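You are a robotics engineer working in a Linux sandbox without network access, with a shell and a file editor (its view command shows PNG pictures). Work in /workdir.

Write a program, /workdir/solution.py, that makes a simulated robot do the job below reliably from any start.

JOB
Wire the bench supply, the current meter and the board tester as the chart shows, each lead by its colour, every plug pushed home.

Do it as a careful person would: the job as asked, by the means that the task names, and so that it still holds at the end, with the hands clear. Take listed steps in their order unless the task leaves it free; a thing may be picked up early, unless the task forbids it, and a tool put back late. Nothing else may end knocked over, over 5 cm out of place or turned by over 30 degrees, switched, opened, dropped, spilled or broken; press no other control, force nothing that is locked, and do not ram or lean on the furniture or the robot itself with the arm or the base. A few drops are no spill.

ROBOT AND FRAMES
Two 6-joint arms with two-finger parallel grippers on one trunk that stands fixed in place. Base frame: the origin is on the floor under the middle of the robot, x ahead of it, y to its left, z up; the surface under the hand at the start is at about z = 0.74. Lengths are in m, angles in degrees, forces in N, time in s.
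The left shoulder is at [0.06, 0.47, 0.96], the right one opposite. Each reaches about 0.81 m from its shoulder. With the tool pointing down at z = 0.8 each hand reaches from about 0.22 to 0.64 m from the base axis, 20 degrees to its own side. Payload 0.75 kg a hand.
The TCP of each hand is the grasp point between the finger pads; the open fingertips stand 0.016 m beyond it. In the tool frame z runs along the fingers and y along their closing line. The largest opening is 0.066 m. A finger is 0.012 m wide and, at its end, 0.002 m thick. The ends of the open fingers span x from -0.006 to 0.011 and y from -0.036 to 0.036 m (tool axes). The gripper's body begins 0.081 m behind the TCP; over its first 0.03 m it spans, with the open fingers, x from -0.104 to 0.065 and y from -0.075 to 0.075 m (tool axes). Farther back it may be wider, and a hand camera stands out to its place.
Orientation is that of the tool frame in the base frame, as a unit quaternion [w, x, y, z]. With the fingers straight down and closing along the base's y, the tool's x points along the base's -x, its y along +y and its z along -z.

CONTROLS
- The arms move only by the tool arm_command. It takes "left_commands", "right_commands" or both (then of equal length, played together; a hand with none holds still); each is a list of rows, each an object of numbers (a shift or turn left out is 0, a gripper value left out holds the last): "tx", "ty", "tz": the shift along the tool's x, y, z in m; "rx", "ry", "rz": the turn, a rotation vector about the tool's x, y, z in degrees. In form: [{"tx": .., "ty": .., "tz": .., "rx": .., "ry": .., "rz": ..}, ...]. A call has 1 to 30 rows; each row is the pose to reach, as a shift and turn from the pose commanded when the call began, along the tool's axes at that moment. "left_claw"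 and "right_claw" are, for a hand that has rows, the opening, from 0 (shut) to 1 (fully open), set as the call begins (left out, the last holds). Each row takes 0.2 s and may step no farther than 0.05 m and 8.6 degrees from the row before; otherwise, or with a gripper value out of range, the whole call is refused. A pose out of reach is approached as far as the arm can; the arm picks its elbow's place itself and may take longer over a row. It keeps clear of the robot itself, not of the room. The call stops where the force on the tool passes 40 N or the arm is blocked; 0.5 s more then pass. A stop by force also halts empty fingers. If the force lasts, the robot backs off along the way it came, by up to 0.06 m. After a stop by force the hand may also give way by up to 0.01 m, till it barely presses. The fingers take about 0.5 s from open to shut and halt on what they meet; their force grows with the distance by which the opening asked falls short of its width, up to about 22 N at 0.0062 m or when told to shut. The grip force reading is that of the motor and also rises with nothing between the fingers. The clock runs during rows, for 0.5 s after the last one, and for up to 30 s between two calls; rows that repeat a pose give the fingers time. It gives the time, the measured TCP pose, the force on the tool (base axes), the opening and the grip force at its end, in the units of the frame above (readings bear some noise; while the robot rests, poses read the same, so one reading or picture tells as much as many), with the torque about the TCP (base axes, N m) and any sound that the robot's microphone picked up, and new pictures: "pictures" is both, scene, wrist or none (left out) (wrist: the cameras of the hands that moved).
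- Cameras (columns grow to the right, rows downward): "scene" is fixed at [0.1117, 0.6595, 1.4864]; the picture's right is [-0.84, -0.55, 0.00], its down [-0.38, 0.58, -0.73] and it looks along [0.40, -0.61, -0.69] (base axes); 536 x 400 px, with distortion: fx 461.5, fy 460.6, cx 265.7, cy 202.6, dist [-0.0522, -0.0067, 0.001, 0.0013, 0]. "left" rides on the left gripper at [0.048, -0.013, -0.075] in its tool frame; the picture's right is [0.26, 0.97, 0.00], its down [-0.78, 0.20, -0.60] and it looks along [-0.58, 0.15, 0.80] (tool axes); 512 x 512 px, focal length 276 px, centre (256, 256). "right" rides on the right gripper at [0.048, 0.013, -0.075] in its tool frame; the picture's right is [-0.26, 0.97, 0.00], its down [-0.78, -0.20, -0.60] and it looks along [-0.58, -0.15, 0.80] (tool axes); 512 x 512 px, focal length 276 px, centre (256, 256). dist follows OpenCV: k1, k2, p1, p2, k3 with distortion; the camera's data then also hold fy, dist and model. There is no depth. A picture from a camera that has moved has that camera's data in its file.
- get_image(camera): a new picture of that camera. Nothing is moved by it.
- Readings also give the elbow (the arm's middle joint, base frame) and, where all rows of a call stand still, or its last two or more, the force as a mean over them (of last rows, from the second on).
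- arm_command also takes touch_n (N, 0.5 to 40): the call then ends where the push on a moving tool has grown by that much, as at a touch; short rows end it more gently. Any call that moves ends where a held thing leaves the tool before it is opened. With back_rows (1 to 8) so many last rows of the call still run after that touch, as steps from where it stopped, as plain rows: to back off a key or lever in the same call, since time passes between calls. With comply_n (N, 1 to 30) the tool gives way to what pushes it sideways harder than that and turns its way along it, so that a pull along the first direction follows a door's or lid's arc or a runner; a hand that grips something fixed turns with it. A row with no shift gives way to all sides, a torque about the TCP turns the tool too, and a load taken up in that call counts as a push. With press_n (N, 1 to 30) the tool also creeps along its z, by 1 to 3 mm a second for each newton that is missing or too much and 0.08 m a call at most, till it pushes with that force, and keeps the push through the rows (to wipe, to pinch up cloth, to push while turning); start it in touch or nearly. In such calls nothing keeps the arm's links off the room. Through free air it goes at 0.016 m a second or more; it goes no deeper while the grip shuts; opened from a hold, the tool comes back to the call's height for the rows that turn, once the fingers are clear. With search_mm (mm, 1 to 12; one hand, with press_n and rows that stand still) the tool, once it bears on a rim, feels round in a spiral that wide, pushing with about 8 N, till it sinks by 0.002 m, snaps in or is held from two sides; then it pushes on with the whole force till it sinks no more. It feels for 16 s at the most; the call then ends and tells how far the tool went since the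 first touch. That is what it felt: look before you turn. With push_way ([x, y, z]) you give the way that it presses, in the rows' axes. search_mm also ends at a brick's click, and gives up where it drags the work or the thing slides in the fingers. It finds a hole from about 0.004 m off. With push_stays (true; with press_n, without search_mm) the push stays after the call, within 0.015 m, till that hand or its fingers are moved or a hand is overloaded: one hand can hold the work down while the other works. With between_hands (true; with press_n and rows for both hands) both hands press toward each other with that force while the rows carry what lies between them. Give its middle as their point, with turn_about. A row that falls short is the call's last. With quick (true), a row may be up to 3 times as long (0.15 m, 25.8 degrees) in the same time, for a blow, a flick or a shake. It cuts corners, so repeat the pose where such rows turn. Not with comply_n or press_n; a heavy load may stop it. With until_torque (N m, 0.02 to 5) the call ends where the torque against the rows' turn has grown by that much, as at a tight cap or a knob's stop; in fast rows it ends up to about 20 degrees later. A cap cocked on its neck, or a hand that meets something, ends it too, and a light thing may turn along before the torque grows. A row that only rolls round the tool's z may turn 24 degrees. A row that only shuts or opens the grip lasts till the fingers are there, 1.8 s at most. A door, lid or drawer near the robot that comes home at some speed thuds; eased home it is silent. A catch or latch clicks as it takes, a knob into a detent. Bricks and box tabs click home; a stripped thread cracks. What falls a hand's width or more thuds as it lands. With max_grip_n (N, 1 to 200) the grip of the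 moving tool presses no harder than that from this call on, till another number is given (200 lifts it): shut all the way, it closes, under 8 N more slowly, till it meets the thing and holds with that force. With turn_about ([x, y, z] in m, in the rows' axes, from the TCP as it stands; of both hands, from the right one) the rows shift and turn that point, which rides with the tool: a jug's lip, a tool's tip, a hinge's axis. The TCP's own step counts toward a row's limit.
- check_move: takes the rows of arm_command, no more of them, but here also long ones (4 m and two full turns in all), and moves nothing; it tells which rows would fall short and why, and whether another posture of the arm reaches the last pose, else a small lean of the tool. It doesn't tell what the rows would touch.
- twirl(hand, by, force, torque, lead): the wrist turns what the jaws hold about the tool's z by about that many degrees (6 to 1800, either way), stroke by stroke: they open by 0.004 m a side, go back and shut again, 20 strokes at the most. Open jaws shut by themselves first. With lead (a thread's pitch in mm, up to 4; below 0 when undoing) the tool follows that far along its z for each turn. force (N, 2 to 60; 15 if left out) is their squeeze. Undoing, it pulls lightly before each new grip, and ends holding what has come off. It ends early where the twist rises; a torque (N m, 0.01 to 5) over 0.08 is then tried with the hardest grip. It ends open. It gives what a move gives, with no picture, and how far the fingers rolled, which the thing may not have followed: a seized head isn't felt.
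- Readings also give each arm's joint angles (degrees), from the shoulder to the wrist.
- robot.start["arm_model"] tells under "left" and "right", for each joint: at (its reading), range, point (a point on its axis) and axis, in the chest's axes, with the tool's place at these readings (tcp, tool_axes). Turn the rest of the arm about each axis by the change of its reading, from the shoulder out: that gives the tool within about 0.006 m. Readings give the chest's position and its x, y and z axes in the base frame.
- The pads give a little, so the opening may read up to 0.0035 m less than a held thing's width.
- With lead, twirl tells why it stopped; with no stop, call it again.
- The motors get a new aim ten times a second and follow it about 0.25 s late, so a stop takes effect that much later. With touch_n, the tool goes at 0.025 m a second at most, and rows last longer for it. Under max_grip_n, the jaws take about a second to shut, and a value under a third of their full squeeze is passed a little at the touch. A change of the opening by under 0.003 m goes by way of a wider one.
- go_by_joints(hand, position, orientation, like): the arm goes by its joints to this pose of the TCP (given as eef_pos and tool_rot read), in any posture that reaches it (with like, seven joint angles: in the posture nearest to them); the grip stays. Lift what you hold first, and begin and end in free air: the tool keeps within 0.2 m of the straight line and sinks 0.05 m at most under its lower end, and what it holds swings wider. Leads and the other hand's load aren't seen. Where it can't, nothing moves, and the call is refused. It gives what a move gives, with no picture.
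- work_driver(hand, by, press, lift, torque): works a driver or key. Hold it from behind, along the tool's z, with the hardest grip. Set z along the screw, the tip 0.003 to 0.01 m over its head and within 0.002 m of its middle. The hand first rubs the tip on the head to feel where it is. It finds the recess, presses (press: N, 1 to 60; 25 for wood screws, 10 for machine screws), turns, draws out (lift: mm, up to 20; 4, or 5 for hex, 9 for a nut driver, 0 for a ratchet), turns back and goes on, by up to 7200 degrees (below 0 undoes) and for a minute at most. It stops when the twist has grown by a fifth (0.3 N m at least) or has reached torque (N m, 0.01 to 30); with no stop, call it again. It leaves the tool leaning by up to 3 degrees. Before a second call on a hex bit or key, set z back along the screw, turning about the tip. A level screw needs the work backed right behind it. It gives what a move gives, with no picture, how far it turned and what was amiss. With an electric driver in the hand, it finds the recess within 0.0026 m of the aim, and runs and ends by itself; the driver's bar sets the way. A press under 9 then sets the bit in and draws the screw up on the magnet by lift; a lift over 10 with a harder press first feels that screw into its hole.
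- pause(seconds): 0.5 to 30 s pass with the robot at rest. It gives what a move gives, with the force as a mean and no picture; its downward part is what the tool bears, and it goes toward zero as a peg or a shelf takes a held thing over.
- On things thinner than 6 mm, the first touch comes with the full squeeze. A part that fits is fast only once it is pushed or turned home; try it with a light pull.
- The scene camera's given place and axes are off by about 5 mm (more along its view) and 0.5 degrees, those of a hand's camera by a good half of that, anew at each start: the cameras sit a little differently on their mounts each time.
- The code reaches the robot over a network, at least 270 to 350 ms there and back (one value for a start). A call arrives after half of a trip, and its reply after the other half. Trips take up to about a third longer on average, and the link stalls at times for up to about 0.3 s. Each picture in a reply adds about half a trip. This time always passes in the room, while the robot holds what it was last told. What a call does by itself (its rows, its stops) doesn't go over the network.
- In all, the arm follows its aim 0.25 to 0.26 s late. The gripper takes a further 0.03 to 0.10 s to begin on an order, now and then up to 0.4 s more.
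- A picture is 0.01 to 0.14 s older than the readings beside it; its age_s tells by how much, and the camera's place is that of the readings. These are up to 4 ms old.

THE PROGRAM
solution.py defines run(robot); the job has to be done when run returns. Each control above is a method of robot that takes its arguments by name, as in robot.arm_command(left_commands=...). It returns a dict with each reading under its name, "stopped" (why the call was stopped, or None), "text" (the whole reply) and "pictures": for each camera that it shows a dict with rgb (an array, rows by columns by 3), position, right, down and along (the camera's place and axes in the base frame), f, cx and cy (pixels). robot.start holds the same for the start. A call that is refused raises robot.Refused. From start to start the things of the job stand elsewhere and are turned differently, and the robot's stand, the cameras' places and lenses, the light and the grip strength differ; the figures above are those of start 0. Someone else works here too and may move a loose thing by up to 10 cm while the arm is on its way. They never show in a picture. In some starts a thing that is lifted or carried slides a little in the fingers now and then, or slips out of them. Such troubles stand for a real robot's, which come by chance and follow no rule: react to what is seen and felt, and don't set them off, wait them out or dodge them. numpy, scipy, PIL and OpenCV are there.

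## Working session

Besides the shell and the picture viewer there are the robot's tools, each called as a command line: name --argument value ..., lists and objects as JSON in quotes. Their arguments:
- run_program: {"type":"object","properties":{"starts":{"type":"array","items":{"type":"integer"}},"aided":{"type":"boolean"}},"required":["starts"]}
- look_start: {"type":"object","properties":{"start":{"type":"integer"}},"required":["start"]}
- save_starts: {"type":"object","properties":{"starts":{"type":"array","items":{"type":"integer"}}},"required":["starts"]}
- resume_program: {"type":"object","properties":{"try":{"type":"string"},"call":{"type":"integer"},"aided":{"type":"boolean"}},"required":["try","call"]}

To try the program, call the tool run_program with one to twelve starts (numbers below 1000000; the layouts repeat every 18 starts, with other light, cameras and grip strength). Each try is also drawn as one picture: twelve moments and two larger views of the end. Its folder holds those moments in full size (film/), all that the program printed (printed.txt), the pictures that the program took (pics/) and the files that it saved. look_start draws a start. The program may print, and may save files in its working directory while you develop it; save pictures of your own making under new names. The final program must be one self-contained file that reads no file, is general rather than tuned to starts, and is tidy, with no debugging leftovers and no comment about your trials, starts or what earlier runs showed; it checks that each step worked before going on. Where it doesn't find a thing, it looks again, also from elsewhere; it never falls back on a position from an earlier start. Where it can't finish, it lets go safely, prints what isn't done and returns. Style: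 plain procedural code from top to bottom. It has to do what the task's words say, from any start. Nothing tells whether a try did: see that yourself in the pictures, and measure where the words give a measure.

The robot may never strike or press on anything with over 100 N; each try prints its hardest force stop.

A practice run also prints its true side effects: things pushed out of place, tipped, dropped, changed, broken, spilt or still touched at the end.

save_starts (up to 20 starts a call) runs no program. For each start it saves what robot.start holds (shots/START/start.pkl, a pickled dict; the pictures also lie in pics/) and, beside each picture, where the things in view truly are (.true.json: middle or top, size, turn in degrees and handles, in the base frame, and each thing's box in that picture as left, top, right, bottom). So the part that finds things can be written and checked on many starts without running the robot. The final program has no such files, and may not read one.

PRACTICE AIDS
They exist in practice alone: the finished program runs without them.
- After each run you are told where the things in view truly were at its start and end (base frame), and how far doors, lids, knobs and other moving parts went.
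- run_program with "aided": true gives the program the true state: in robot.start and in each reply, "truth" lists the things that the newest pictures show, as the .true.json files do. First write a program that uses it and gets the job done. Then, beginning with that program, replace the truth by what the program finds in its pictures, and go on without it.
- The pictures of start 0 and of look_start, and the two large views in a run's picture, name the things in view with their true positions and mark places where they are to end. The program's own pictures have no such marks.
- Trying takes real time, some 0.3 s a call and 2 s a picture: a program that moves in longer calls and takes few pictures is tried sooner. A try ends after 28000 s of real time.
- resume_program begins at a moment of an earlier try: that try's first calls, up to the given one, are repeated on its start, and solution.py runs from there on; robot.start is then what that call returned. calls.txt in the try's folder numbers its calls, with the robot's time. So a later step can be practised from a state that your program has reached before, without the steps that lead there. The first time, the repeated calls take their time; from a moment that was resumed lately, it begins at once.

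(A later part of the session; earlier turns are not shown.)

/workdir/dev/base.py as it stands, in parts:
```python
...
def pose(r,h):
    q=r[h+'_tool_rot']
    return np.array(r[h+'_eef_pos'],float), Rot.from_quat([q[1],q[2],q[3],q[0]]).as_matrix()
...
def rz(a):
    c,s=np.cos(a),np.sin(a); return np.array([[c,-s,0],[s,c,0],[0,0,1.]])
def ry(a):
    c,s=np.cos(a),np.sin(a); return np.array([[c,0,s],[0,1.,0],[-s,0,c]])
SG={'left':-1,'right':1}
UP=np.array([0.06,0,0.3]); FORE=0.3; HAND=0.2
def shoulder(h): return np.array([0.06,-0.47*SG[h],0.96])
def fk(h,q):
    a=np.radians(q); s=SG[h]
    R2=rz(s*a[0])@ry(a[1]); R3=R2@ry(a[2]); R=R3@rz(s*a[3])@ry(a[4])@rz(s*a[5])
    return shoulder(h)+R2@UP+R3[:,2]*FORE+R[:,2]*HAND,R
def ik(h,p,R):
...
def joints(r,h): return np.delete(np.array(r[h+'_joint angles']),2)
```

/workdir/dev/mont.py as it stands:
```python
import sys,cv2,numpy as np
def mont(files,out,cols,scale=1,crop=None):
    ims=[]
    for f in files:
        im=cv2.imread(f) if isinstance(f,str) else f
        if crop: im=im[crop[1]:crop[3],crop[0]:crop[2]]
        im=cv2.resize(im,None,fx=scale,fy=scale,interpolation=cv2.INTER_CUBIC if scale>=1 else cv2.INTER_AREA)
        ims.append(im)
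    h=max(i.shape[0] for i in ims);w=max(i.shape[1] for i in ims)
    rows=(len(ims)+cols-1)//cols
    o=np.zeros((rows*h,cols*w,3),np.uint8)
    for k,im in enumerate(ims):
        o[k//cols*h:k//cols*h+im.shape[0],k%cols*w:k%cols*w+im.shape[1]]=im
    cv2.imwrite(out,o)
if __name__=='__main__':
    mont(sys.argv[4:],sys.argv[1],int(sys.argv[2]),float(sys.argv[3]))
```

View /workdir/v/a.png

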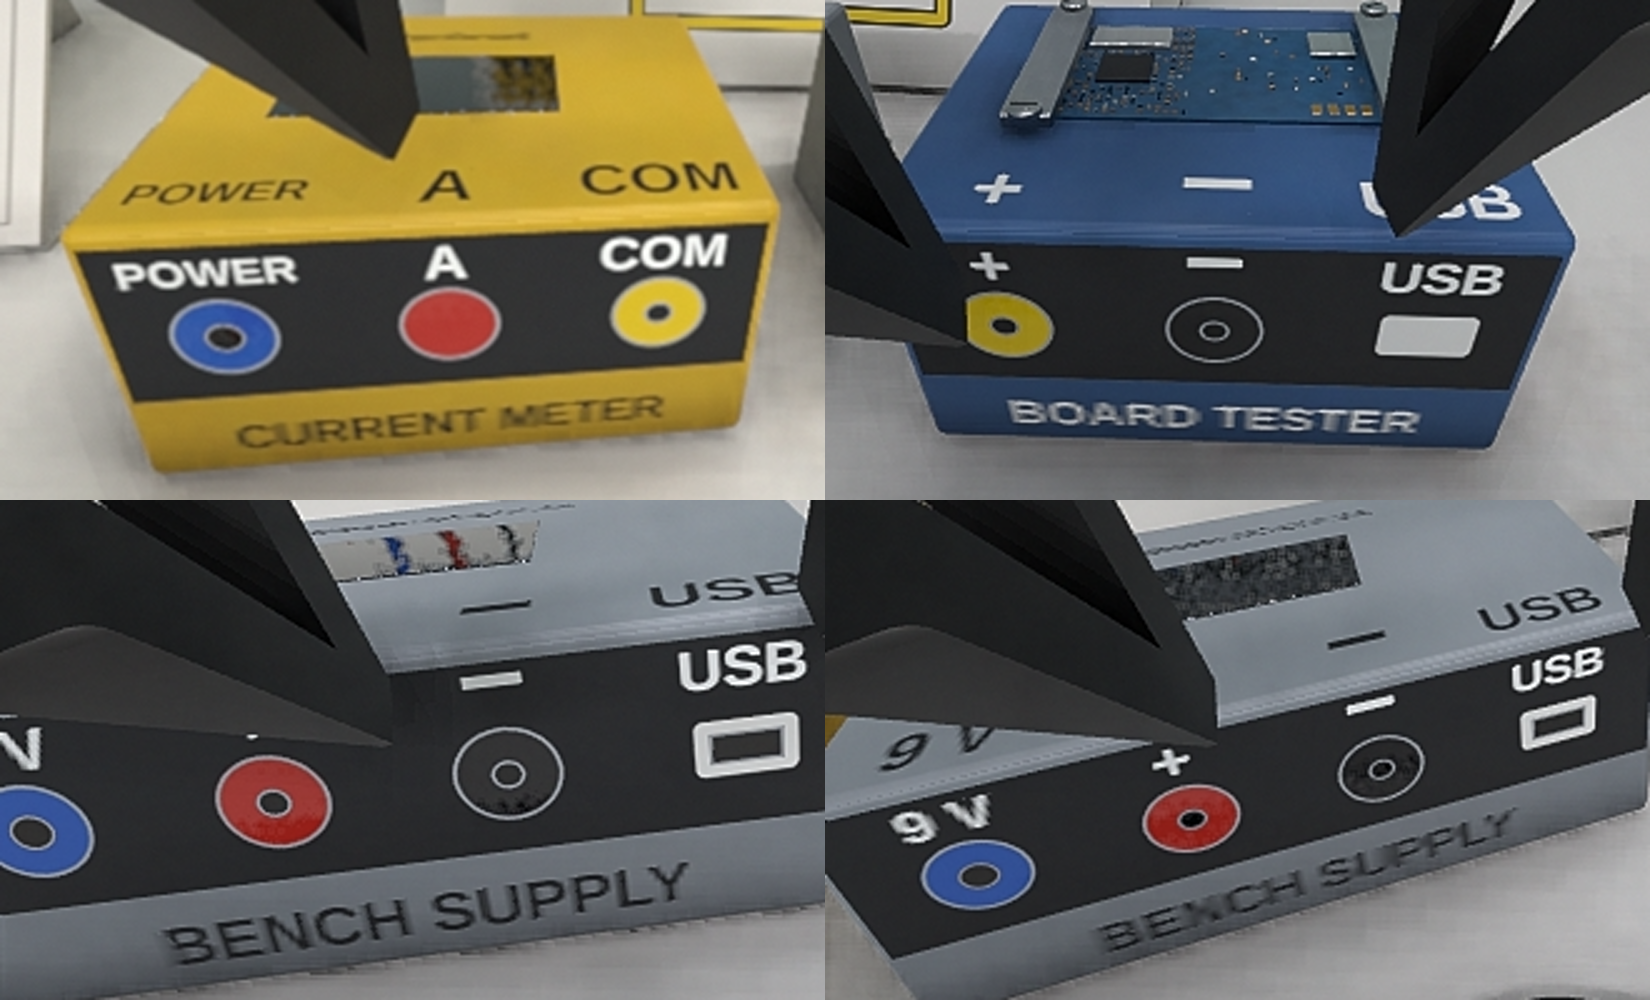

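```bash
cd /workdir; cat > dev/sfm.py <<'E'
import sys; sys.path.insert(0,'dev')
from base import *
import cv2
from scipy.optimize import least_squares
from scipy.sparse import lil_matrix
np.set_printoptions(suppress=True,precision=2,linewidth=200)
L=pickle.load(open('runs/004_start0/log.pkl','rb'))
V=[]
for r in L:
    for h,p in (r.get('pictures') or {}).items():
        if h!='scene': V.append(dict(h=h,p=p,r=r,R=np.c_[p['right'],p['down'],p['along']],t=p['position']))
masks={}
for h in ('left','right'):
    g=np.array([cv2.cvtColor(v['p']['rgb'],cv2.COLOR_RGB2GRAY) for v in V if v['h']==h])
    m=(np.percentile(g,70,axis=0)<75).astype(np.uint8); m=cv2.dilate(cv2.morphologyEx(m,cv2.MORPH_OPEN,np.ones((3,3))),np.ones((11,11)))
    masks[h]=1-m
sift=cv2.SIFT_create(3000,contrastThreshold=0.03,enable_precise_upscale=True)
for v in V:
    g=cv2.cvtColor(v['p']['rgb'],cv2.COLOR_RGB2GRAY)
    k,d=sift.detectAndCompute(g,masks[v['h']]*255)
    v['uv']=np.array([x.pt for x in k]); v['d']=np.sqrt(d/d.sum(1,keepdims=True))
    U,_,Vt=np.linalg.svd(v['R']); v['R']=U@Vt
f=276.3;c0=255.5
K=np.array([[f,0,c0],[0,f,c0],[0,0,1]])
par={}
def find(a):
    while par.setdefault(a,a)!=a: a=par[a]
    return a
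bf=cv2.BFMatcher()
for i,a in enumerate(V):
    for j,b in enumerate(V[:i]):
        m=[x for x,y in bf.knnMatch(a['d'],b['d'],2) if x.distance<0.7*y.distance]
        if len(m)<15: continue
        A=a['uv'][[x.queryIdx for x in m]];B=b['uv'][[x.trainIdx for x in m]]
        E,inl=cv2.findEssentialMat(A,B,K,cv2.USAC_ACCURATE,0.999,0.8)
        if E is None or inl.sum()<15: continue
        _,R,t,_=cv2.recoverPose(E[:3],A,B,K,mask=inl.copy())
        if Rot.from_matrix(R@(b['R'].T@a['R']).T).magnitude()>0.2: continue
        for x,ok in zip(m,inl.ravel()):
            if ok: par[find((i,x.queryIdx))]=find((j,x.trainIdx))
T={}
for k in list(par): T.setdefault(find(k),[]).append(k)
T=[t for t in T.values() if len(t)>=3 and len({i for i,_ in t})==len(t)]
def tri(t):
    A=np.zeros((3,3));b=np.zeros(3);D=[]
    for i,k in t:
        d=V[i]['R']@np.r_[(V[i]['uv'][k]-c0)/f,1];d/=np.linalg.norm(d);D.append(d)
        M=np.eye(3)-np.outer(d,d);A+=M;b+=M@V[i]['t']
    return np.linalg.solve(A,b),np.linalg.eigvalsh(A)[0]/len(t)
X=[];obs=[]
for t in T:
    x,e=tri(t)
    if e>0.004 and 0.2<x[0]<1 and 0.7<x[2]<1.1:
        for i,k in t: obs.append((i,len(X),*V[i]['uv'][k]))
        X.append(x)
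X=np.array(X);obs=np.array(obs);print(len(X),len(obs),np.bincount(obs[:,0].astype(int)))
n=len(V);R0=np.array([v['R'] for v in V]);t0=np.array([v['t'] for v in V])
C=np.zeros((n,6))
from scipy.sparse import coo_matrix,diags
from scipy.sparse.linalg import spsolve
I=obs[:,0].astype(int);J=obs[:,1].astype(int)
def res(C,X):
    R=Rot.from_rotvec(C[:,:3]).as_matrix()@R0
    y=np.einsum('nji,nj->ni',R[I],X[J]-(t0+C[:,3:])[I])
    return y[:,:2]/y[:,2:]*f+c0-obs[:,2:]
for it in range(60):
    r=res(C,X);s=max(0.5,20*0.85**it);w=1/np.sqrt(1+(r**2).sum(1)/s**2)
    if it>40: w=w**2
    rows=[];cols=[];vals=[]
    for k in range(9):
        C2=C.copy();X2=X.copy()
        if k<6:C2[:,k]+=1e-6
        else:X2[:,k-6]+=1e-6
        d=(res(C2,X2)-r)/1e-6*w[:,None]
        for a in range(2):
            rows.append(np.arange(len(r))*2+a);cols.append(I*6+k if k<6 else n*6+J*3+k-6);vals.append(d[:,a])
    Jm=coo_matrix((np.concatenate(vals),(np.concatenate(rows),np.concatenate(cols))),shape=(2*len(r),n*6+len(X)*3)).tocsr()
    pr=np.r_[np.tile([1/.05]*3+[1/.006]*3,n)*0.4,np.zeros(len(X)*3)]**2
    H=Jm.T@Jm;H=H+diags(pr+1e-5*H.diagonal()+1)
    dx=spsolve(H.tocsc(),-Jm.T@(r*w[:,None]).ravel()-pr*np.r_[C.ravel(),np.zeros(len(X)*3)])
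    C+=dx[:n*6].reshape(n,6);X+=dx[n*6:].reshape(-1,3)
e=np.linalg.norm(r,axis=1);print(np.median(e),(e<1).mean())
for i,v in enumerate(V):
    v['Rt']=Rot.from_rotvec(C[i,:3]).as_matrix()@R0[i];v['tt']=t0[i]+C[i,3:];v['n']=int((e[I==i]<1).sum());del v['d']
    print(i,v['h'],v['n'],np.degrees(C[i,:3]),C[i,3:]*1000,joints(v['r'],v['h']))
good=np.bincount(J,e<1)>=3
pickle.dump((V,X[good],masks),open('dev/sfm0.pkl','wb'))
E
time python3 dev/sfm.py
```

```text
1072 6770 [ 94 162 239  97 116  67 117 180 129 105 113 334 100 132 108 210  96 104 290  69 246 351 143 143 340 246  55  68  28  58  42  41  30  54  42  61  40  49  84 103 251 207 245  80 144  70 239 232 127
  89]
0.17716081660339206 0.8680945347119645
0 right 83 [0.22 0.49 0.72] [ 5.94 -5.41 -1.75] [60.7 16.6 67.7 -0.1 96.5 60.5]
1 left 152 [-1.33 -0.85 -1.6 ] [ 1.56 -1.7   0.42] [50.2  6.8 77.4  0.  96.8 50. ]
2 left 213 [-0.24 -0.18 -2.43] [-6.13 -0.25 -0.13] [ 41.1  17.1 116.5 -55.4  23.   87.9]
3 left 89 [-0.83 -0.61 -2.25] [-3.24 -0.77  0.57] [ 44.2  29.   98.3 -23.2  48.5  82.1]
4 left 105 [-0.58 -1.45 -1.98] [-1.53  1.05  0.33] [ 31.6  23.8 108.7 -10.2  36.2  18.8]
5 left 61 [-0.59  0.01 -2.41] [-4.82 -1.97  0.06] [ 43.1  32.2  96.  -36.7  50.9  98.9]
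6 left 99 [-0.78 -1.31 -1.97] [-1.72  0.62  0.36] [ 35.3  23.9 101.1  -8.2  49.7  41.5]
7 left 166 [ 0.15 -2.12 -1.44] [-0.64  2.89  0.68] [ 26.3  19.5 118.5   9.5  20.8 -14.1]
8 left 113 [-0.8  -0.86 -2.15] [-2.54  0.03  0.57] [ 38.8  26.5  99.5 -17.4  49.5  56.7]
9 left 92 [-0.78 -1.26 -1.98] [-1.04  0.8   0.05] [ 34.7  20.9 104.9  -9.3  49.   19.2]
10 left 103 [-0.82 -1.41 -1.87] [-0.73  1.17 -0.06] [ 34.8  22.7 102.1  -4.4  51.1  21.7]
11 left 309 [-0.45 -1.18 -2.15] [-2.51  0.77  0.36] [ 35.2  19.9 109.3 -22.7  29.8  34.2]
12 left 86 [-0.81 -0.49 -2.22] [-3.47 -1.28  0.77] [ 42.9  29.8  97.2 -23.7  50.4  85.3]
13 left 113 [-0.53  0.49 -2.4 ] [-5.75 -1.88 -0.28] [ 51.8  31.8  98.3 -44.8  51.2 105. ]
14 left 90 [-1.16 -1.07 -2.13] [-2.51  2.91  0.2 ] [51.5 55.1 47.5 -9.6 71.7 67.1]
15 left 183 [-0.83 -1.31 -1.96] [-1.79  2.24  0.27] [ 49.4  34.   88.4 -13.2  34.8  30.8]
16 left 74 [-1.13 -0.89 -2.23] [-3.49  2.42  0.68] [ 52.2  58.6  41.1 -13.2  76.2  88.9]
17 left 92 [-1.18 -0.95 -2.05] [-2.09  2.06  0.67] [52.8 53.9 51.7 -8.2 70.6 69.3]
18 left 255 [-0.52  0.04 -2.46] [-4.2   1.08 -0.04] [ 59.1  51.2  63.3 -36.1  61.   82.8]
19 left 60 [-1.09 -1.43 -1.72] [-0.64  2.88 -0.17] [45.8 44.7 70.2 -0.5 54.4 18.3]
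20 left 211 [-0.76 -0.82 -2.32] [-3.4   2.16  0.19] [ 54.3  49.5  58.9 -19.8  58.2  74.5]
21 left 309 [-0.62 -0.44 -2.41] [-3.85  1.58  0.05] [ 57.3  43.   73.2 -31.9  49.2  74.7]
22 left 115 [-0.86 -0.71 -2.28] [-3.46  1.63  0.03] [ 52.9  57.   39.2 -18.   79.5  87.6]
23 left 124 [-0.89 -1.56 -1.8 ] [-1.21  2.62 -0.43] [46.4 36.4 80.6 -4.8 46.2 26.7]
24 left 314 [-0.64 -0.29 -2.41] [-4.04  0.95  0.42] [ 55.8  45.3  70.4 -30.2  55.9  79.8]
25 left 222 [-0.35 -0.07 -2.49] [-5.11  1.66  0.08] [ 56.1  37.6  91.6 -49.9  32.3  75.2]
26 right 38 [ 0.02  0.48 -0.15] [ 2.87  1.57 -0.3 ] [ 51.7  32.   91.9 -27.5  55.   77. ]
27 right 47 [ 0.19  0.33 -0.11] [ 4.66 -0.5  -1.7 ] [ 41.3  29.8  92.1 -17.1  44.8  35.3]
28 right 15 [0.55 0.66 0.23] [ 8.1  -1.53 -0.22] [ 34.4  25.8 101.2   9.5  40.2  -7.9]
29 right 46 [ 0.1   0.38 -0.21] [ 1.73  1.41 -0.85] [ 51.5  35.8  88.4 -37.6  53.9  85.3]
30 right 37 [0.29 0.13 0.53] [-0.48  1.   -0.03] [ 48.7  38.3  79.  -13.5  59.2  81.2]
31 right 21 [1.19 1.38 0.24] [ 0.52 -0.36  2.64] [ 55.7  39.5  79.4 -41.4  63.6 105.2]
32 right 27 [0.34 0.94 0.24] [0.64 2.33 1.09] [ 45.2  41.9  69.9 -11.4  63.3  82.3]
33 right 41 [0.34 0.34 0.28] [-0.49  2.19  0.06] [ 47.6  39.9  76.3 -24.1  65.3  83.2]
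34 right 37 [0.29 0.57 0.33] [-0.32  2.95  1.56] [ 47.7  46.9  60.8 -11.9  75.4  82.8]
35 right 51 [0.5  0.34 0.52] [-0.62  2.31  1.03] [ 46.4  43.2  70.8 -18.6  69.7  81.2]
36 right 25 [-0.09 -0.29  0.51] [ 0.48  1.07 -2.26] [42.3 32.3 88.3 -5.9 52.9 60.3]
37 right 37 [ 0.05  0.36 -0.22] [ 2.42  1.17 -1.64] [ 46.2  33.8  91.  -34.6  46.7  75.1]
38 right 63 [0.2  0.57 0.22] [ 4.65 -2.35  1.01] [54.  54.7 40.6 -9.5 82.1 32.5]
39 right 94 [ 0.14  0.41 -0.19] [ 4.76 -2.24 -0.46] [ 54.   45.6  72.  -22.4  44.7  39. ]
40 right 224 [ 0.02  0.49 -0.06] [ 2.32 -2.59 -0.22] [ 61.4  55.9  43.7 -25.6  72.3  59.9]
41 right 180 [ 0.04  0.5  -0.1 ] [ 1.65 -2.7  -0.6 ] [ 58.   63.   35.9 -25.7  67.7  54.8]
42 right 222 [ 0.04  0.34 -0.37] [ 2.52 -2.3  -1.55] [ 57.9  49.8  62.5 -36.7  51.2  67.6]
43 right 64 [0.32 0.51 0.1 ] [ 5.86 -3.05 -0.65] [49.7 47.5 65.2 -0.5 46.9 16.5]
44 right 125 [0.23 0.53 0.24] [ 2.89 -2.91  0.3 ] [ 55.9  56.5  38.  -10.7  77.8  49.2]
45 right 56 [0.33 0.53 0.27] [ 5.71 -3.22  0.59] [51.6 51.  52.3  1.6 69.8 27.5]
46 right 205 [ 0.    0.36 -0.26] [ 3.23 -3.1  -1.37] [ 61.6  47.1  62.9 -31.7  54.2  63.9]
47 right 209 [ 0.04  0.54 -0.05] [ 1.42 -1.95 -0.88] [ 58.8  54.9  43.5 -24.7  71.8  66.3]
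48 right 113 [ 0.07  0.4  -0.1 ] [ 4.64 -2.68  0.17] [ 58.   50.4  61.2 -17.8  56.4  44.8]
49 right 67 [0.16 0.54 0.15] [ 3.25 -2.85  0.32] [53.2 57.2 44.  -7.9 66.5 44.9]
real	0m41.912s
user	0m43.850s
sys	0m1.758s
```

```bash
cd /workdir; cat > dev/armfit.py <<'E'
import sys; sys.path.insert(0,'dev')
from base import *
from scipy.optimize import least_squares
np.set_printoptions(suppress=True,precision=2,linewidth=200)
V,X,masks=pickle.load(open('dev/sfm0.pkl','rb'))
def chain(h,q):
    a=np.radians(q); s=SG[h]
    R1=rz(s*a[0]);R2=R1@ry(a[1]); R3=R2@ry(a[2]); R4=R3@rz(s*a[3]);R=R4@ry(a[4])@rz(s*a[5])
    p0=shoulder(h);e=p0+R2@UP;w=e+R3[:,2]*FORE;t=w+R[:,2]*HAND
    return [p0,p0,e,w,w,t],[s*R1[:,2],R1[:,1],R1[:,1],s*R3[:,2],R4[:,1],s*R[:,2]],R
def grav(h,q):
    P,A,R=chain(h,q)
    ms=[(1,0.8,P[1]+(P[2]-P[1])*0.7),(2,0.75,(P[2]+P[3])/2),(5,0.8,P[3]+R[:,2]*0.09-R[:,0]*0.01)]
    return np.array([sum(A[j]@np.cross(c-P[j],[0,0,-9.81*m]) for k,m,c in ms if k>=j) for j in range(6)])
for v in V:
    h=v['h'];p,R=pose(v['r'],h);v['q']=ik(h,p,R);v['g']=grav(h,v['q'])
    v['mt']=R.T@(v['t']-p);v['mR']=R.T@v['R'];v['dq']=ik(h,*v['r']['cmd'][h])-v['q']
for h in ('left','right'):
    print(h,np.mean([v['mt'] for v in V if v['h']==h],0)*1000,np.std([v['mt'] for v in V if v['h']==h],0)*1000,Rot.from_matrix([v['mR'] for v in V if v['h']==h]).mean().as_matrix().round(4).tolist())
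def res(x,mode,show=False):
    G=Rot.from_rotvec(np.radians(x[:3])).as_matrix();out=[]
    for i,v in enumerate(V):
        h=v['h'];a=x[7+30*(h=='right'):][:30]
        q=v['q']+a[:6]
        if mode>=1:q=q+a[12:18]*v['g']
        if mode>=2:q=q+a[18:24]*np.tanh(v['g']/0.05)
        if mode>=3:q=q+a[24:30]*np.tanh(v['dq']/0.1)
        p,R=fk(h,q)
        t=p+R@(v['mt']+a[6:9]/1000);Rc=R@Rot.from_rotvec(np.radians(a[9:12])).as_matrix()@v['mR']
        tt=G@(v['tt']-[.45,0,.8])*(1+x[6]/100)+[.45,0,.8]+x[3:6]/1000
        e=np.r_[Rot.from_matrix(G@v['Rt']@Rc.T).as_rotvec(degrees=True),(tt-t)*1000]
        if show and i%3==0: print(i,h,v['n'],e,v['g'])
        out.append(e/[.1,.1,.1,.4,.4,.4]*min(1,np.sqrt(v['n']/120)))
    pr=np.r_[[5]*3,[20]*3,5,np.tile([3]*6+[2]*3+[.3]*3+[1]*18,2)]
    return np.r_[np.ravel(out),x/pr]
for mode in range(4):
    s=least_squares(res,np.zeros(67),args=(mode,),loss='soft_l1')
    print('mode',mode,s.cost,s.x[:7]);print(s.x[7:].reshape(10,6))
    if mode==1: res(s.x,mode,True); pickle.dump(s.x,open('dev/armfit0.pkl','wb'))
for h in ('left','right'):
    print(np.sort([v['dq'] for v in V if v['h']==h],axis=0).T)
E
time python3 dev/armfit.py
```

```text
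left [ 48.08 -13.01 -74.77] [0.16 0.16 0.14] [[0.2567, -0.7759, -0.5763], [0.9665, 0.2064, 0.1526], [0.0006, -0.5961, 0.8029]]
right [ 48.81  13.54 -74.77] [0.36 0.25 0.2 ] [[-0.2552, -0.7761, -0.5766], [0.9669, -0.2043, -0.1529], [0.0009, -0.5966, 0.8026]]
mode 0 92.99444284381838 [-0.29 -0.38 -0.83  0.47 -8.94  4.72  1.12]
[[ 0.39 -0.   -0.36 -0.03 -1.86 -2.16]
 [ 1.36 -0.21 -3.93  0.1   0.    0.01]
 [-0.    0.   -0.   -0.    0.    0.  ]
 [-0.   -0.   -0.   -0.    0.   -0.  ]
 [ 0.   -0.   -0.    0.   -0.    0.  ]
 [-0.74 -0.06 -0.43  0.3   0.63 -0.31]
 [ 3.7  -5.49 -3.59  0.14 -0.13  0.05]
 [ 0.    0.    0.    0.    0.    0.  ]
 [ 0.    0.    0.    0.    0.    0.  ]
 [ 0.    0.    0.    0.    0.    0.  ]]
mode 1 83.3246558940769 [-0.41 -0.43 -0.92  0.42 -9.98  4.65  1.06]
[[ 0.44  0.39 -0.63  0.01 -1.89 -2.21]
 [ 1.28 -0.37 -3.66  0.15 -0.07  0.02]
 [ 0.   -0.04  0.05  0.14 -0.06 -0.09]
 [ 0.   -0.    0.   -0.    0.   -0.  ]
 [-0.   -0.    0.    0.    0.    0.  ]
 [-0.73 -0.32 -0.94  0.41  0.43 -0.3 ]
 [ 3.24 -5.8  -2.79  0.31 -0.34  0.04]
 [-0.    0.01  0.24  0.17  1.26 -0.1 ]
 [ 0.    0.    0.    0.    0.    0.  ]
 [ 0.    0.    0.    0.    0.    0.  ]]
0 right 83 [ 0.   -0.01  0.23  0.24 -1.03 -0.6 ] [ 0.    6.42  3.47  0.07  0.03 -0.  ]
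3 left 89 [ 0.03 -0.02 -0.    0.17  0.05 -0.1 ] [ 0.    6.95  2.86  0.22  0.03 -0.  ]
6 left 99 [ 0.04 -0.01 -0.01 -0.24 -0.05  0.17] [ 0.    6.61  2.96  0.1   0.12 -0.  ]
9 left 92 [ 0.03 -0.06  0.   -0.21  0.07  0.05] [ 0.    6.32  2.95  0.08  0.13 -0.01]
12 left 86 [ 0.04  0.06  0.04  0.02 -0.27  0.12] [ 0.    7.    2.85  0.23  0.01 -0.  ]
15 left 183 [-0.04  0.03 -0.01 -0.09 -0.03 -0.01] [0.   7.75 3.27 0.1  0.32 0.  ]
18 left 255 [-0.03 -0.02  0.01  0.48 -0.03  0.07] [ 0.    8.89  3.28  0.39  0.   -0.01]
21 left 309 [-0.05 -0.   -0.02  0.32  0.02 -0.05] [0.   8.49 3.35 0.3  0.13 0.  ]
24 left 314 [ 0.01  0.01 -0.01  0.13 -0.09  0.26] [ 0.    8.57  3.28  0.32  0.07 -0.  ]
27 right 47 [ 0.   -0.03 -0.07  0.31  0.03 -0.34] [ 0.    7.33  3.18  0.15  0.2  -0.01]
30 right 37 [ 0.15 -0.43  0.47 -1.13 -0.7   0.21] [0.   7.96 3.14 0.19 0.05 0.  ]
33 right 41 [ 0.12 -0.16  0.28 -0.81 -0.39  0.59] [ 0.    8.06  3.13  0.3  -0.03 -0.01]
36 right 25 [-0.26 -0.78  0.4  -1.34  0.08 -1.57] [0.   7.46 3.1  0.11 0.11 0.  ]
39 right 94 [ 0.01  0.07 -0.06 -0.23  0.12 -0.21] [ 0.    8.66  3.36  0.19  0.24 -0.01]
42 right 222 [-0.06 -0.01 -0.09 -0.11  0.08 -0.29] [ 0.    9.02  3.48  0.35  0.14 -0.  ]
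45 right 56 [ 0.05  0.07 -0.03  0.48 -0.3   0.58] [0.   9.11 3.52 0.02 0.15 0.01]
48 right 113 [-0.06 -0.01 -0.1   0.28 -0.   -0.36] [ 0.    9.    3.43  0.21  0.18 -0.01]
mode 2 81.80196446160369 [ -0.4   -0.43  -0.93   0.38 -10.05   4.38   1.07]
[[ 0.44  0.37 -0.54  0.02 -1.91 -2.21]
 [ 1.31 -0.38 -3.59  0.16 -0.07  0.02]
 [-0.   -0.04  0.04  0.22 -0.19 -0.01]
 [-0.    0.04 -0.06 -0.03  0.04 -0.16]
 [-0.   -0.    0.    0.    0.   -0.  ]
 [-0.73 -0.32 -0.61  0.46  0.36 -0.3 ]
 [ 3.24 -5.86 -2.73  0.32 -0.36  0.04]
 [ 0.    0.01  0.18  0.15  0.79 -0.01]
 [ 0.   -0.04 -0.07 -0.03  0.13 -0.27]
 [ 0.    0.    0.    0.    0.    0.  ]]
mode 3 77.88458420581661 [ -0.42  -0.47  -0.92   0.6  -10.11   4.76   1.09]
[[ 0.43  0.32 -0.51  0.01 -1.9  -2.19]
 [ 1.39 -0.38 -3.53  0.15 -0.08  0.02]
 [ 0.   -0.04  0.02  0.19 -0.16 -0.01]
 [-0.    0.04 -0.06 -0.05  0.05 -0.28]
 [-0.    0.    0.01 -0.03  0.02 -0.06]
 [-0.74 -0.3  -0.35  0.47  0.41 -0.35]
 [ 3.19 -5.92 -2.73  0.36 -0.38  0.04]
 [-0.    0.    0.08  0.1   0.61 -0.01]
 [-0.   -0.03 -0.04 -0.03  0.22 -0.2 ]
 [ 0.   -0.03  0.05 -0.    0.12  0.02]]
[[-0.35 -0.2  -0.18 -0.15 -0.07 -0.07 -0.06 -0.06 -0.03 -0.01 -0.   -0.    0.    0.    0.    0.03  0.04  0.07  0.08  0.09  0.11  0.13  0.13  0.22  0.26]
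 [-1.95 -1.69 -1.57 -1.48 -1.41 -1.34 -1.16 -1.09 -1.09 -1.07 -0.96 -0.88 -0.22 -0.08  0.    0.06  0.23  0.23  0.23  0.34  0.37  0.37  0.38  0.41  0.49]
 [-0.37 -0.35 -0.3  -0.28 -0.18 -0.13 -0.1  -0.07  0.    0.09  0.23  0.29  0.44  0.44  0.53  0.54  0.55  0.56  0.58  0.63  0.66  0.79  0.86  0.97  1.03]
 [-1.41 -1.34 -1.07 -0.75 -0.7  -0.67 -0.57 -0.55 -0.53 -0.4  -0.36 -0.33 -0.32 -0.31 -0.29 -0.24 -0.18 -0.17 -0.07 -0.06  0.    0.02  0.05  0.14  0.2 ]
 [-0.65 -0.65 -0.64 -0.52 -0.52 -0.51 -0.42 -0.41 -0.37 -0.37 -0.3  -0.2  -0.16 -0.1  -0.07 -0.06  0.    0.01  0.02  0.03  0.06  0.16  0.18  0.29  0.32]
 [-0.3  -0.24 -0.03 -0.02 -0.02 -0.    0.    0.06  0.07  0.17  0.18  0.18  0.26  0.36  0.38  0.38  0.44  0.49  0.55  0.59  0.63  0.63  0.93  1.06  1.23]]
[[-0.22 -0.17 -0.17 -0.15 -0.15 -0.13 -0.12 -0.09 -0.08 -0.07 -0.06 -0.03 -0.   -0.    0.    0.03  0.05  0.06  0.07  0.07  0.08  0.1   0.12  0.14  0.14]
 [-1.91 -1.82 -1.67 -1.52 -1.51 -1.38 -1.32 -1.28 -1.2  -1.   -0.61 -0.26 -0.25 -0.23 -0.22 -0.03  0.    0.    0.18  0.19  0.31  0.34  0.38  0.39  0.43]
 [-0.48 -0.28 -0.28 -0.26 -0.11 -0.08  0.    0.11  0.15  0.25  0.4   0.44  0.56  0.61  0.65  0.65  0.68  0.69  0.73  0.84  0.91  1.01  1.1   1.22  1.53]
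 [-0.83 -0.81 -0.73 -0.65 -0.41 -0.32 -0.3  -0.3  -0.3  -0.29 -0.24 -0.23 -0.21 -0.19 -0.17 -0.14 -0.12 -0.11 -0.06 -0.05  0.    0.02  0.04  0.1   0.25]
 [-0.91 -0.88 -0.78 -0.73 -0.6  -0.56 -0.53 -0.5  -0.5  -0.48 -0.4  -0.3  -0.28 -0.26 -0.22 -0.21 -0.17  0.    0.01  0.05  0.12  0.17  0.24  0.27  0.33]
 [-0.32 -0.19 -0.13 -0.05 -0.   -0.    0.    0.03  0.05  0.07  0.09  0.11  0.12  0.14  0.16  0.2   0.21  0.28  0.34  0.38  0.48  0.49  0.5   0.57  0.59]]
real	0m20.211s
user	0m26.467s
sys	0m0.052s
```

```bash
cd /workdir; cat > dev/rect.py <<'E'
import sys; sys.path.insert(0,'dev')
from base import *
import cv2
from scipy.optimize import least_squares
np.set_printoptions(suppress=True,precision=4,linewidth=200)
V,X,masks=pickle.load(open('dev/sfm0.pkl','rb')); x=pickle.load(open('dev/armfit0.pkl','rb'))
G=Rot.from_rotvec(np.radians(x[:3])).as_matrix()
T=lambda p:(p-[.45,0,.8])@G.T*(1+x[6]/100)+[.45,0,.8]+x[3:6]/1000
X=T(X)
for v in V: v['tt']=T(v['tt']);v['Rt']=G@v['Rt']
def proj(v,P):
    y=(P-v['tt'])@v['Rt'];return (y[...,:2]/np.maximum(y[...,2:],1e-3)*276.3+255.5).astype(np.float32)
def stack(P,n,minn=60,cos=0.4):
    S=[]
    for v in V:
        if v['n']<minn: continue
        uv=proj(v,P);im=cv2.remap(v['p']['rgb'].astype(np.float32),uv,None,cv2.INTER_CUBIC)
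        d=v['tt']-P;dist=np.linalg.norm(d,axis=-1)
        ok=(cv2.remap(masks[v['h']],uv,None,cv2.INTER_NEAREST)>0)&(d@n/dist>cos)&(dist<0.3)
        im[~ok]=np.nan;S.append(im)
    return np.array(S)
if __name__=='__main__':
  out=[]
  for y0,y1 in ((0.18,0.33),(-0.05,0.13),(-0.23,-0.08)):
    P=X[(X[:,1]>y0)&(X[:,1]<y1)&(X[:,0]>.47)&(X[:,0]<.515)&(X[:,2]>.745)&(X[:,2]<.80)]
    s=least_squares(lambda a:P[:,0]-a[0]-a[1]*(P[:,1]-(y0+y1)/2)-a[2]*(P[:,2]-.78),[.5,0,0],loss='cauchy',f_scale=0.0005)
    print(len(P),s.x,np.median(abs(s.fun)))
    u,w=np.meshgrid(np.arange(800)*.00025-.1,.82-np.arange(360)*.00025)
    e=np.array([-s.x[1],-1,0]);e/=np.linalg.norm(e)
    Q=np.array([s.x[0],(y0+y1)/2,0])+u[...,None]*e+w[...,None]*[0,0,1]
    im=np.nan_to_num(np.nanmedian(stack(Q,np.array([-1,0,0]),35),0)).clip(0,255).astype(np.uint8)
    out.append(im)
  u,w=np.meshgrid(.4-np.arange(800)*.001,.7-np.arange(540)*.001)
  ims=[]
  for z in (0.746,0.80):
    Q=np.stack([w,u,0*u+z],-1)
    ims.append(np.nan_to_num(np.nanmedian(stack(Q,np.array([0,0,1]),35,0.3),0)).clip(0,255).astype(np.uint8))
  cv2.imwrite('v/a.png',np.hstack([np.vstack(out),np.vstack(ims)])[...,::-1])
E
python3 -W ignore dev/rect.py
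```

```text
58 [ 0.4976  0.0066 -0.0107] 0.00019038700278051695
136 [ 0.4958  0.0102 -0.0057] 0.00020357968393074527
47 [ 0.4938  0.004  -0.0034] 0.0005606838118029368
```

View /workdir/v/a.png

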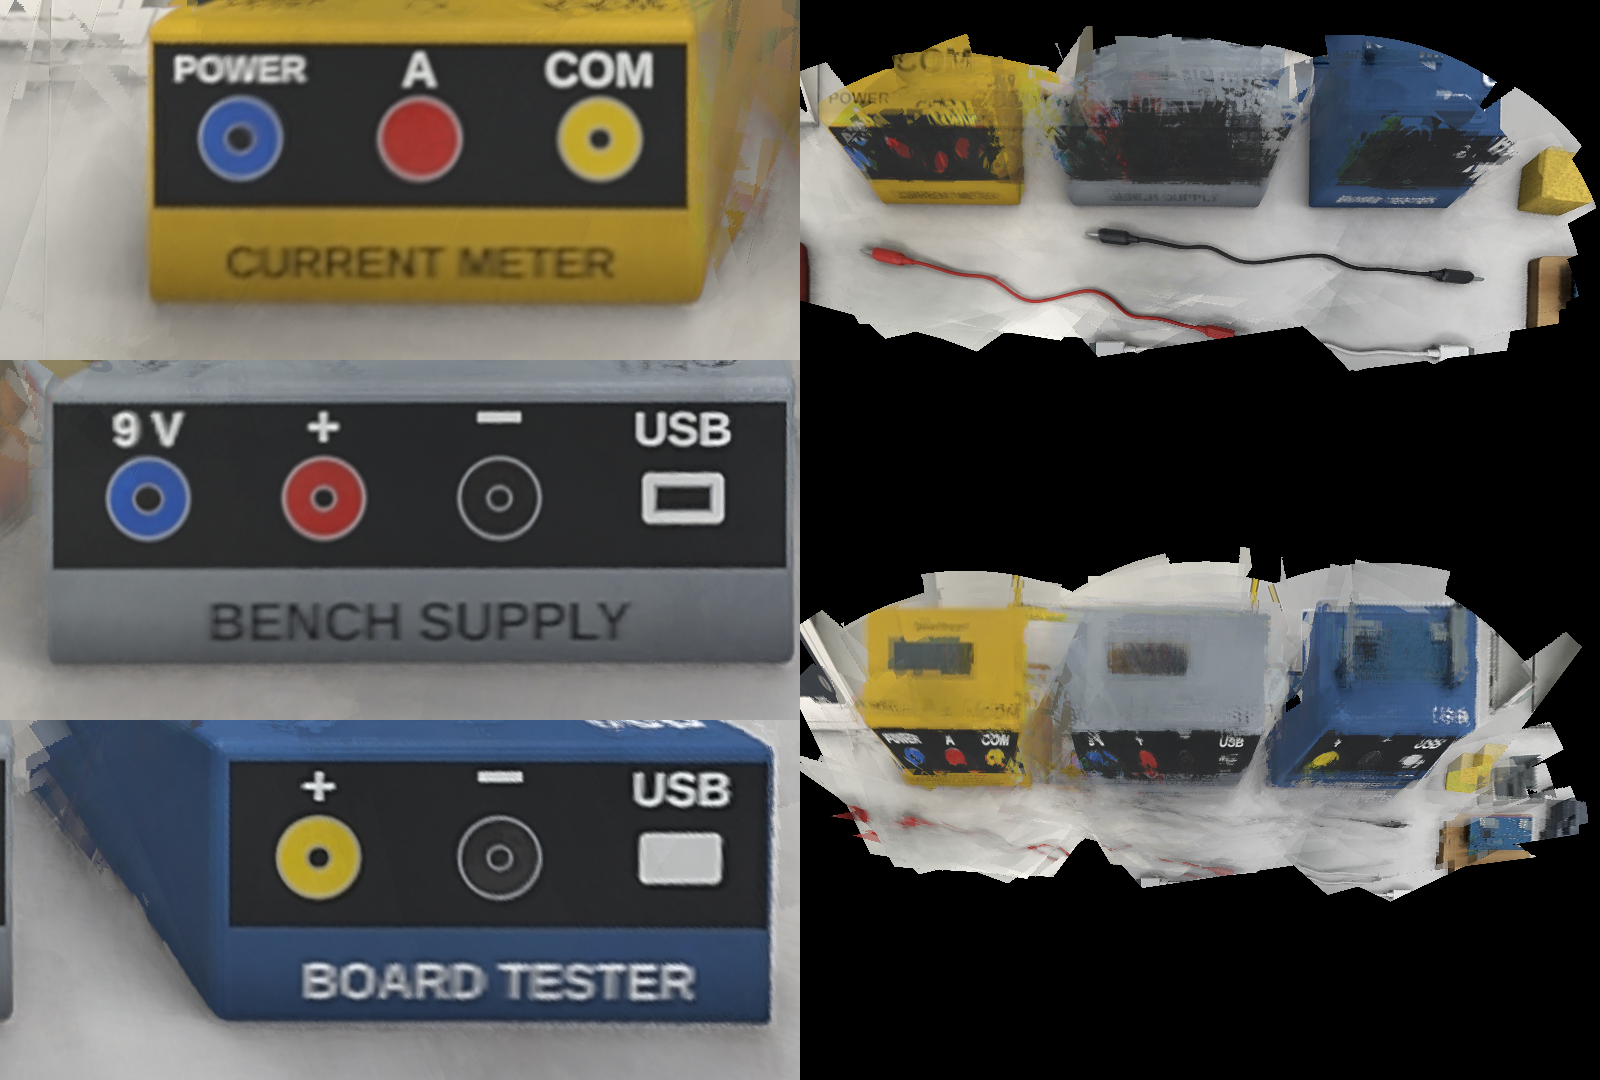

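```bash
cd /workdir; python3 - <<'E'
import sys; sys.path.insert(0,'dev')
import cv2,numpy as np,pickle
from mont import mont
V,X,masks=pickle.load(open('dev/sfm0.pkl','rb'))
out=[]
for h in ('left','right'):
    g=np.array([v['p']['rgb'] for v in V if v['h']==h])
    m=np.percentile(g,80,axis=0)
    out.append((255*(m/255)**0.5).astype(np.uint8)[...,::-1])
out.append((255*(cv2.imread('runs/003_start0/pics/008_left.png')/255)**.5).astype(np.uint8))
mont(out,'v/a.png',3,1.1)
E
```

```text
(no output)
```

View /workdir/v/a.png

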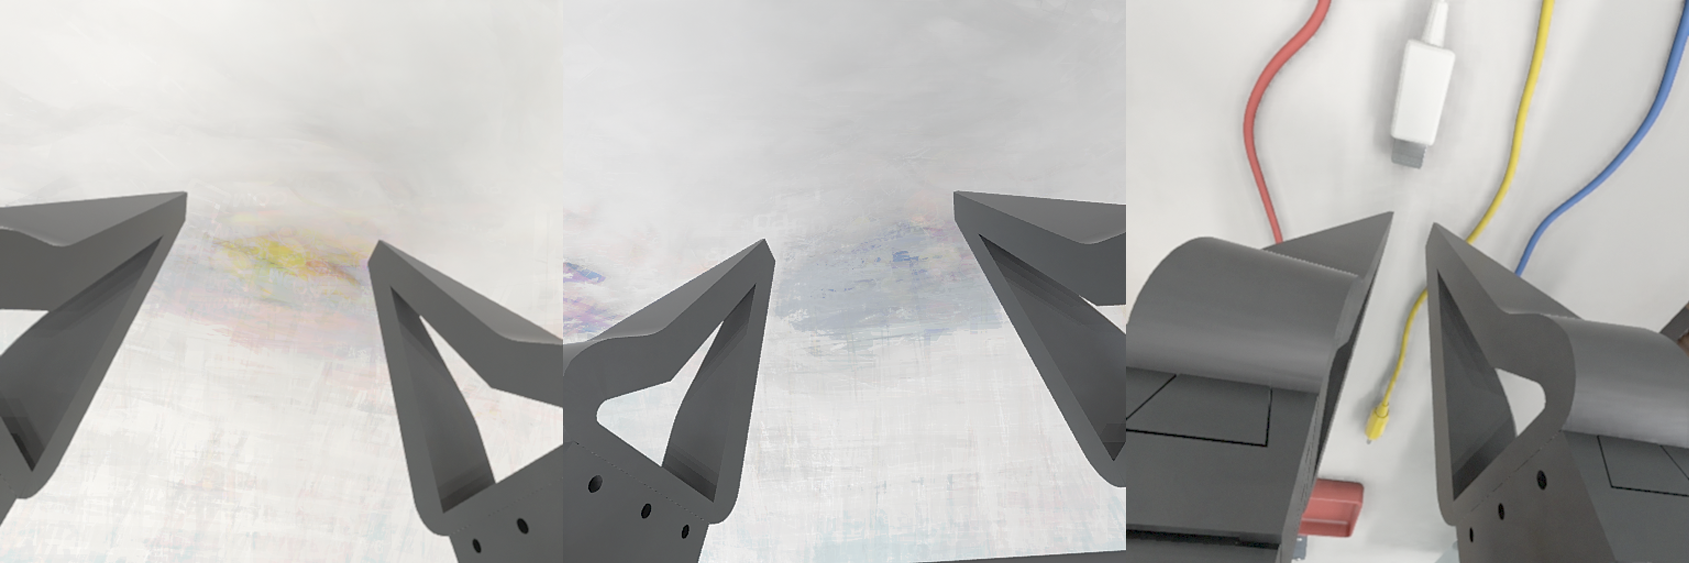

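```bash
cd /workdir; cat > dev/t1.py <<'E'
exec(open('dev/rect.py').read().split("if __name__")[0])
import json
out=[]
for c,yaw,sg in (((0.435,0.317),-12,1),((0.456,0.092),-6,1),((0.42,-0.25),-6,-1),((0.361,-0.019),-12,-1)):
    a,b=np.meshgrid(np.arange(400)*.00025-.05,np.arange(160)*.00025-.02)
    d=np.array([-np.sin(np.radians(yaw)),np.cos(np.radians(yaw)),0]);n=np.array([d[1],-d[0],0])
    Q=np.array([*c,0.7505])+a[...,None]*d+b[...,None]*n
    im=np.nan_to_num(np.nanmedian(stack(Q,np.array([0,0,1]),35,0.5),0)).clip(0,255).astype(np.uint8).copy()
    cv2.rectangle(im,(200-108,80-24),(200+108,80+24),(0,255,0),1)
    out.append(im[...,::-1])
from mont import mont
mont(out,'v/a.png',2,2)
for s in range(18):
    st=pickle.load(open(f'shots/{s}/start.pkl','rb'))
    o=[]
    for h in ('left','right'):
        p,R=pose(st,h);c=st['pictures'][h]
        o+=[R.T@(c['position']-p)*1000,R.T@c['along']]
    if s<8:print(s,*[a.round(3) for a in o])
E
python3 -W ignore dev/t1.py
```

```text
0 [ 48.124 -12.845 -74.909] [-0.576  0.152  0.803] [ 48.92   13.601 -74.676] [-0.577 -0.154  0.802]
1 [ 47.72  -13.133 -75.01 ] [-0.578  0.153  0.802] [ 49.269  13.503 -74.475] [-0.578 -0.153  0.802]
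2 [ 48.35  -13.09  -75.031] [-0.577  0.152  0.803] [ 48.87   13.9   -74.683] [-0.577 -0.154  0.802]
3 [ 48.452 -12.391 -74.924] [-0.577  0.155  0.802] [ 47.701  11.296 -74.455] [-0.576 -0.152  0.803]
4 [ 47.896 -12.891 -74.783] [-0.577  0.156  0.802] [ 49.446  12.752 -74.687] [-0.576 -0.151  0.804]
5 [ 48.094 -12.994 -74.583] [-0.577  0.155  0.802] [ 48.743  13.596 -74.623] [-0.577 -0.152  0.803]
6 [ 47.797 -13.04  -74.859] [-0.577  0.154  0.802] [ 49.345  12.7   -74.564] [-0.575 -0.152  0.804]
7 [ 47.97  -12.887 -74.782] [-0.577  0.154  0.802] [ 49.146  13.045 -74.749] [-0.577 -0.153  0.802]
```

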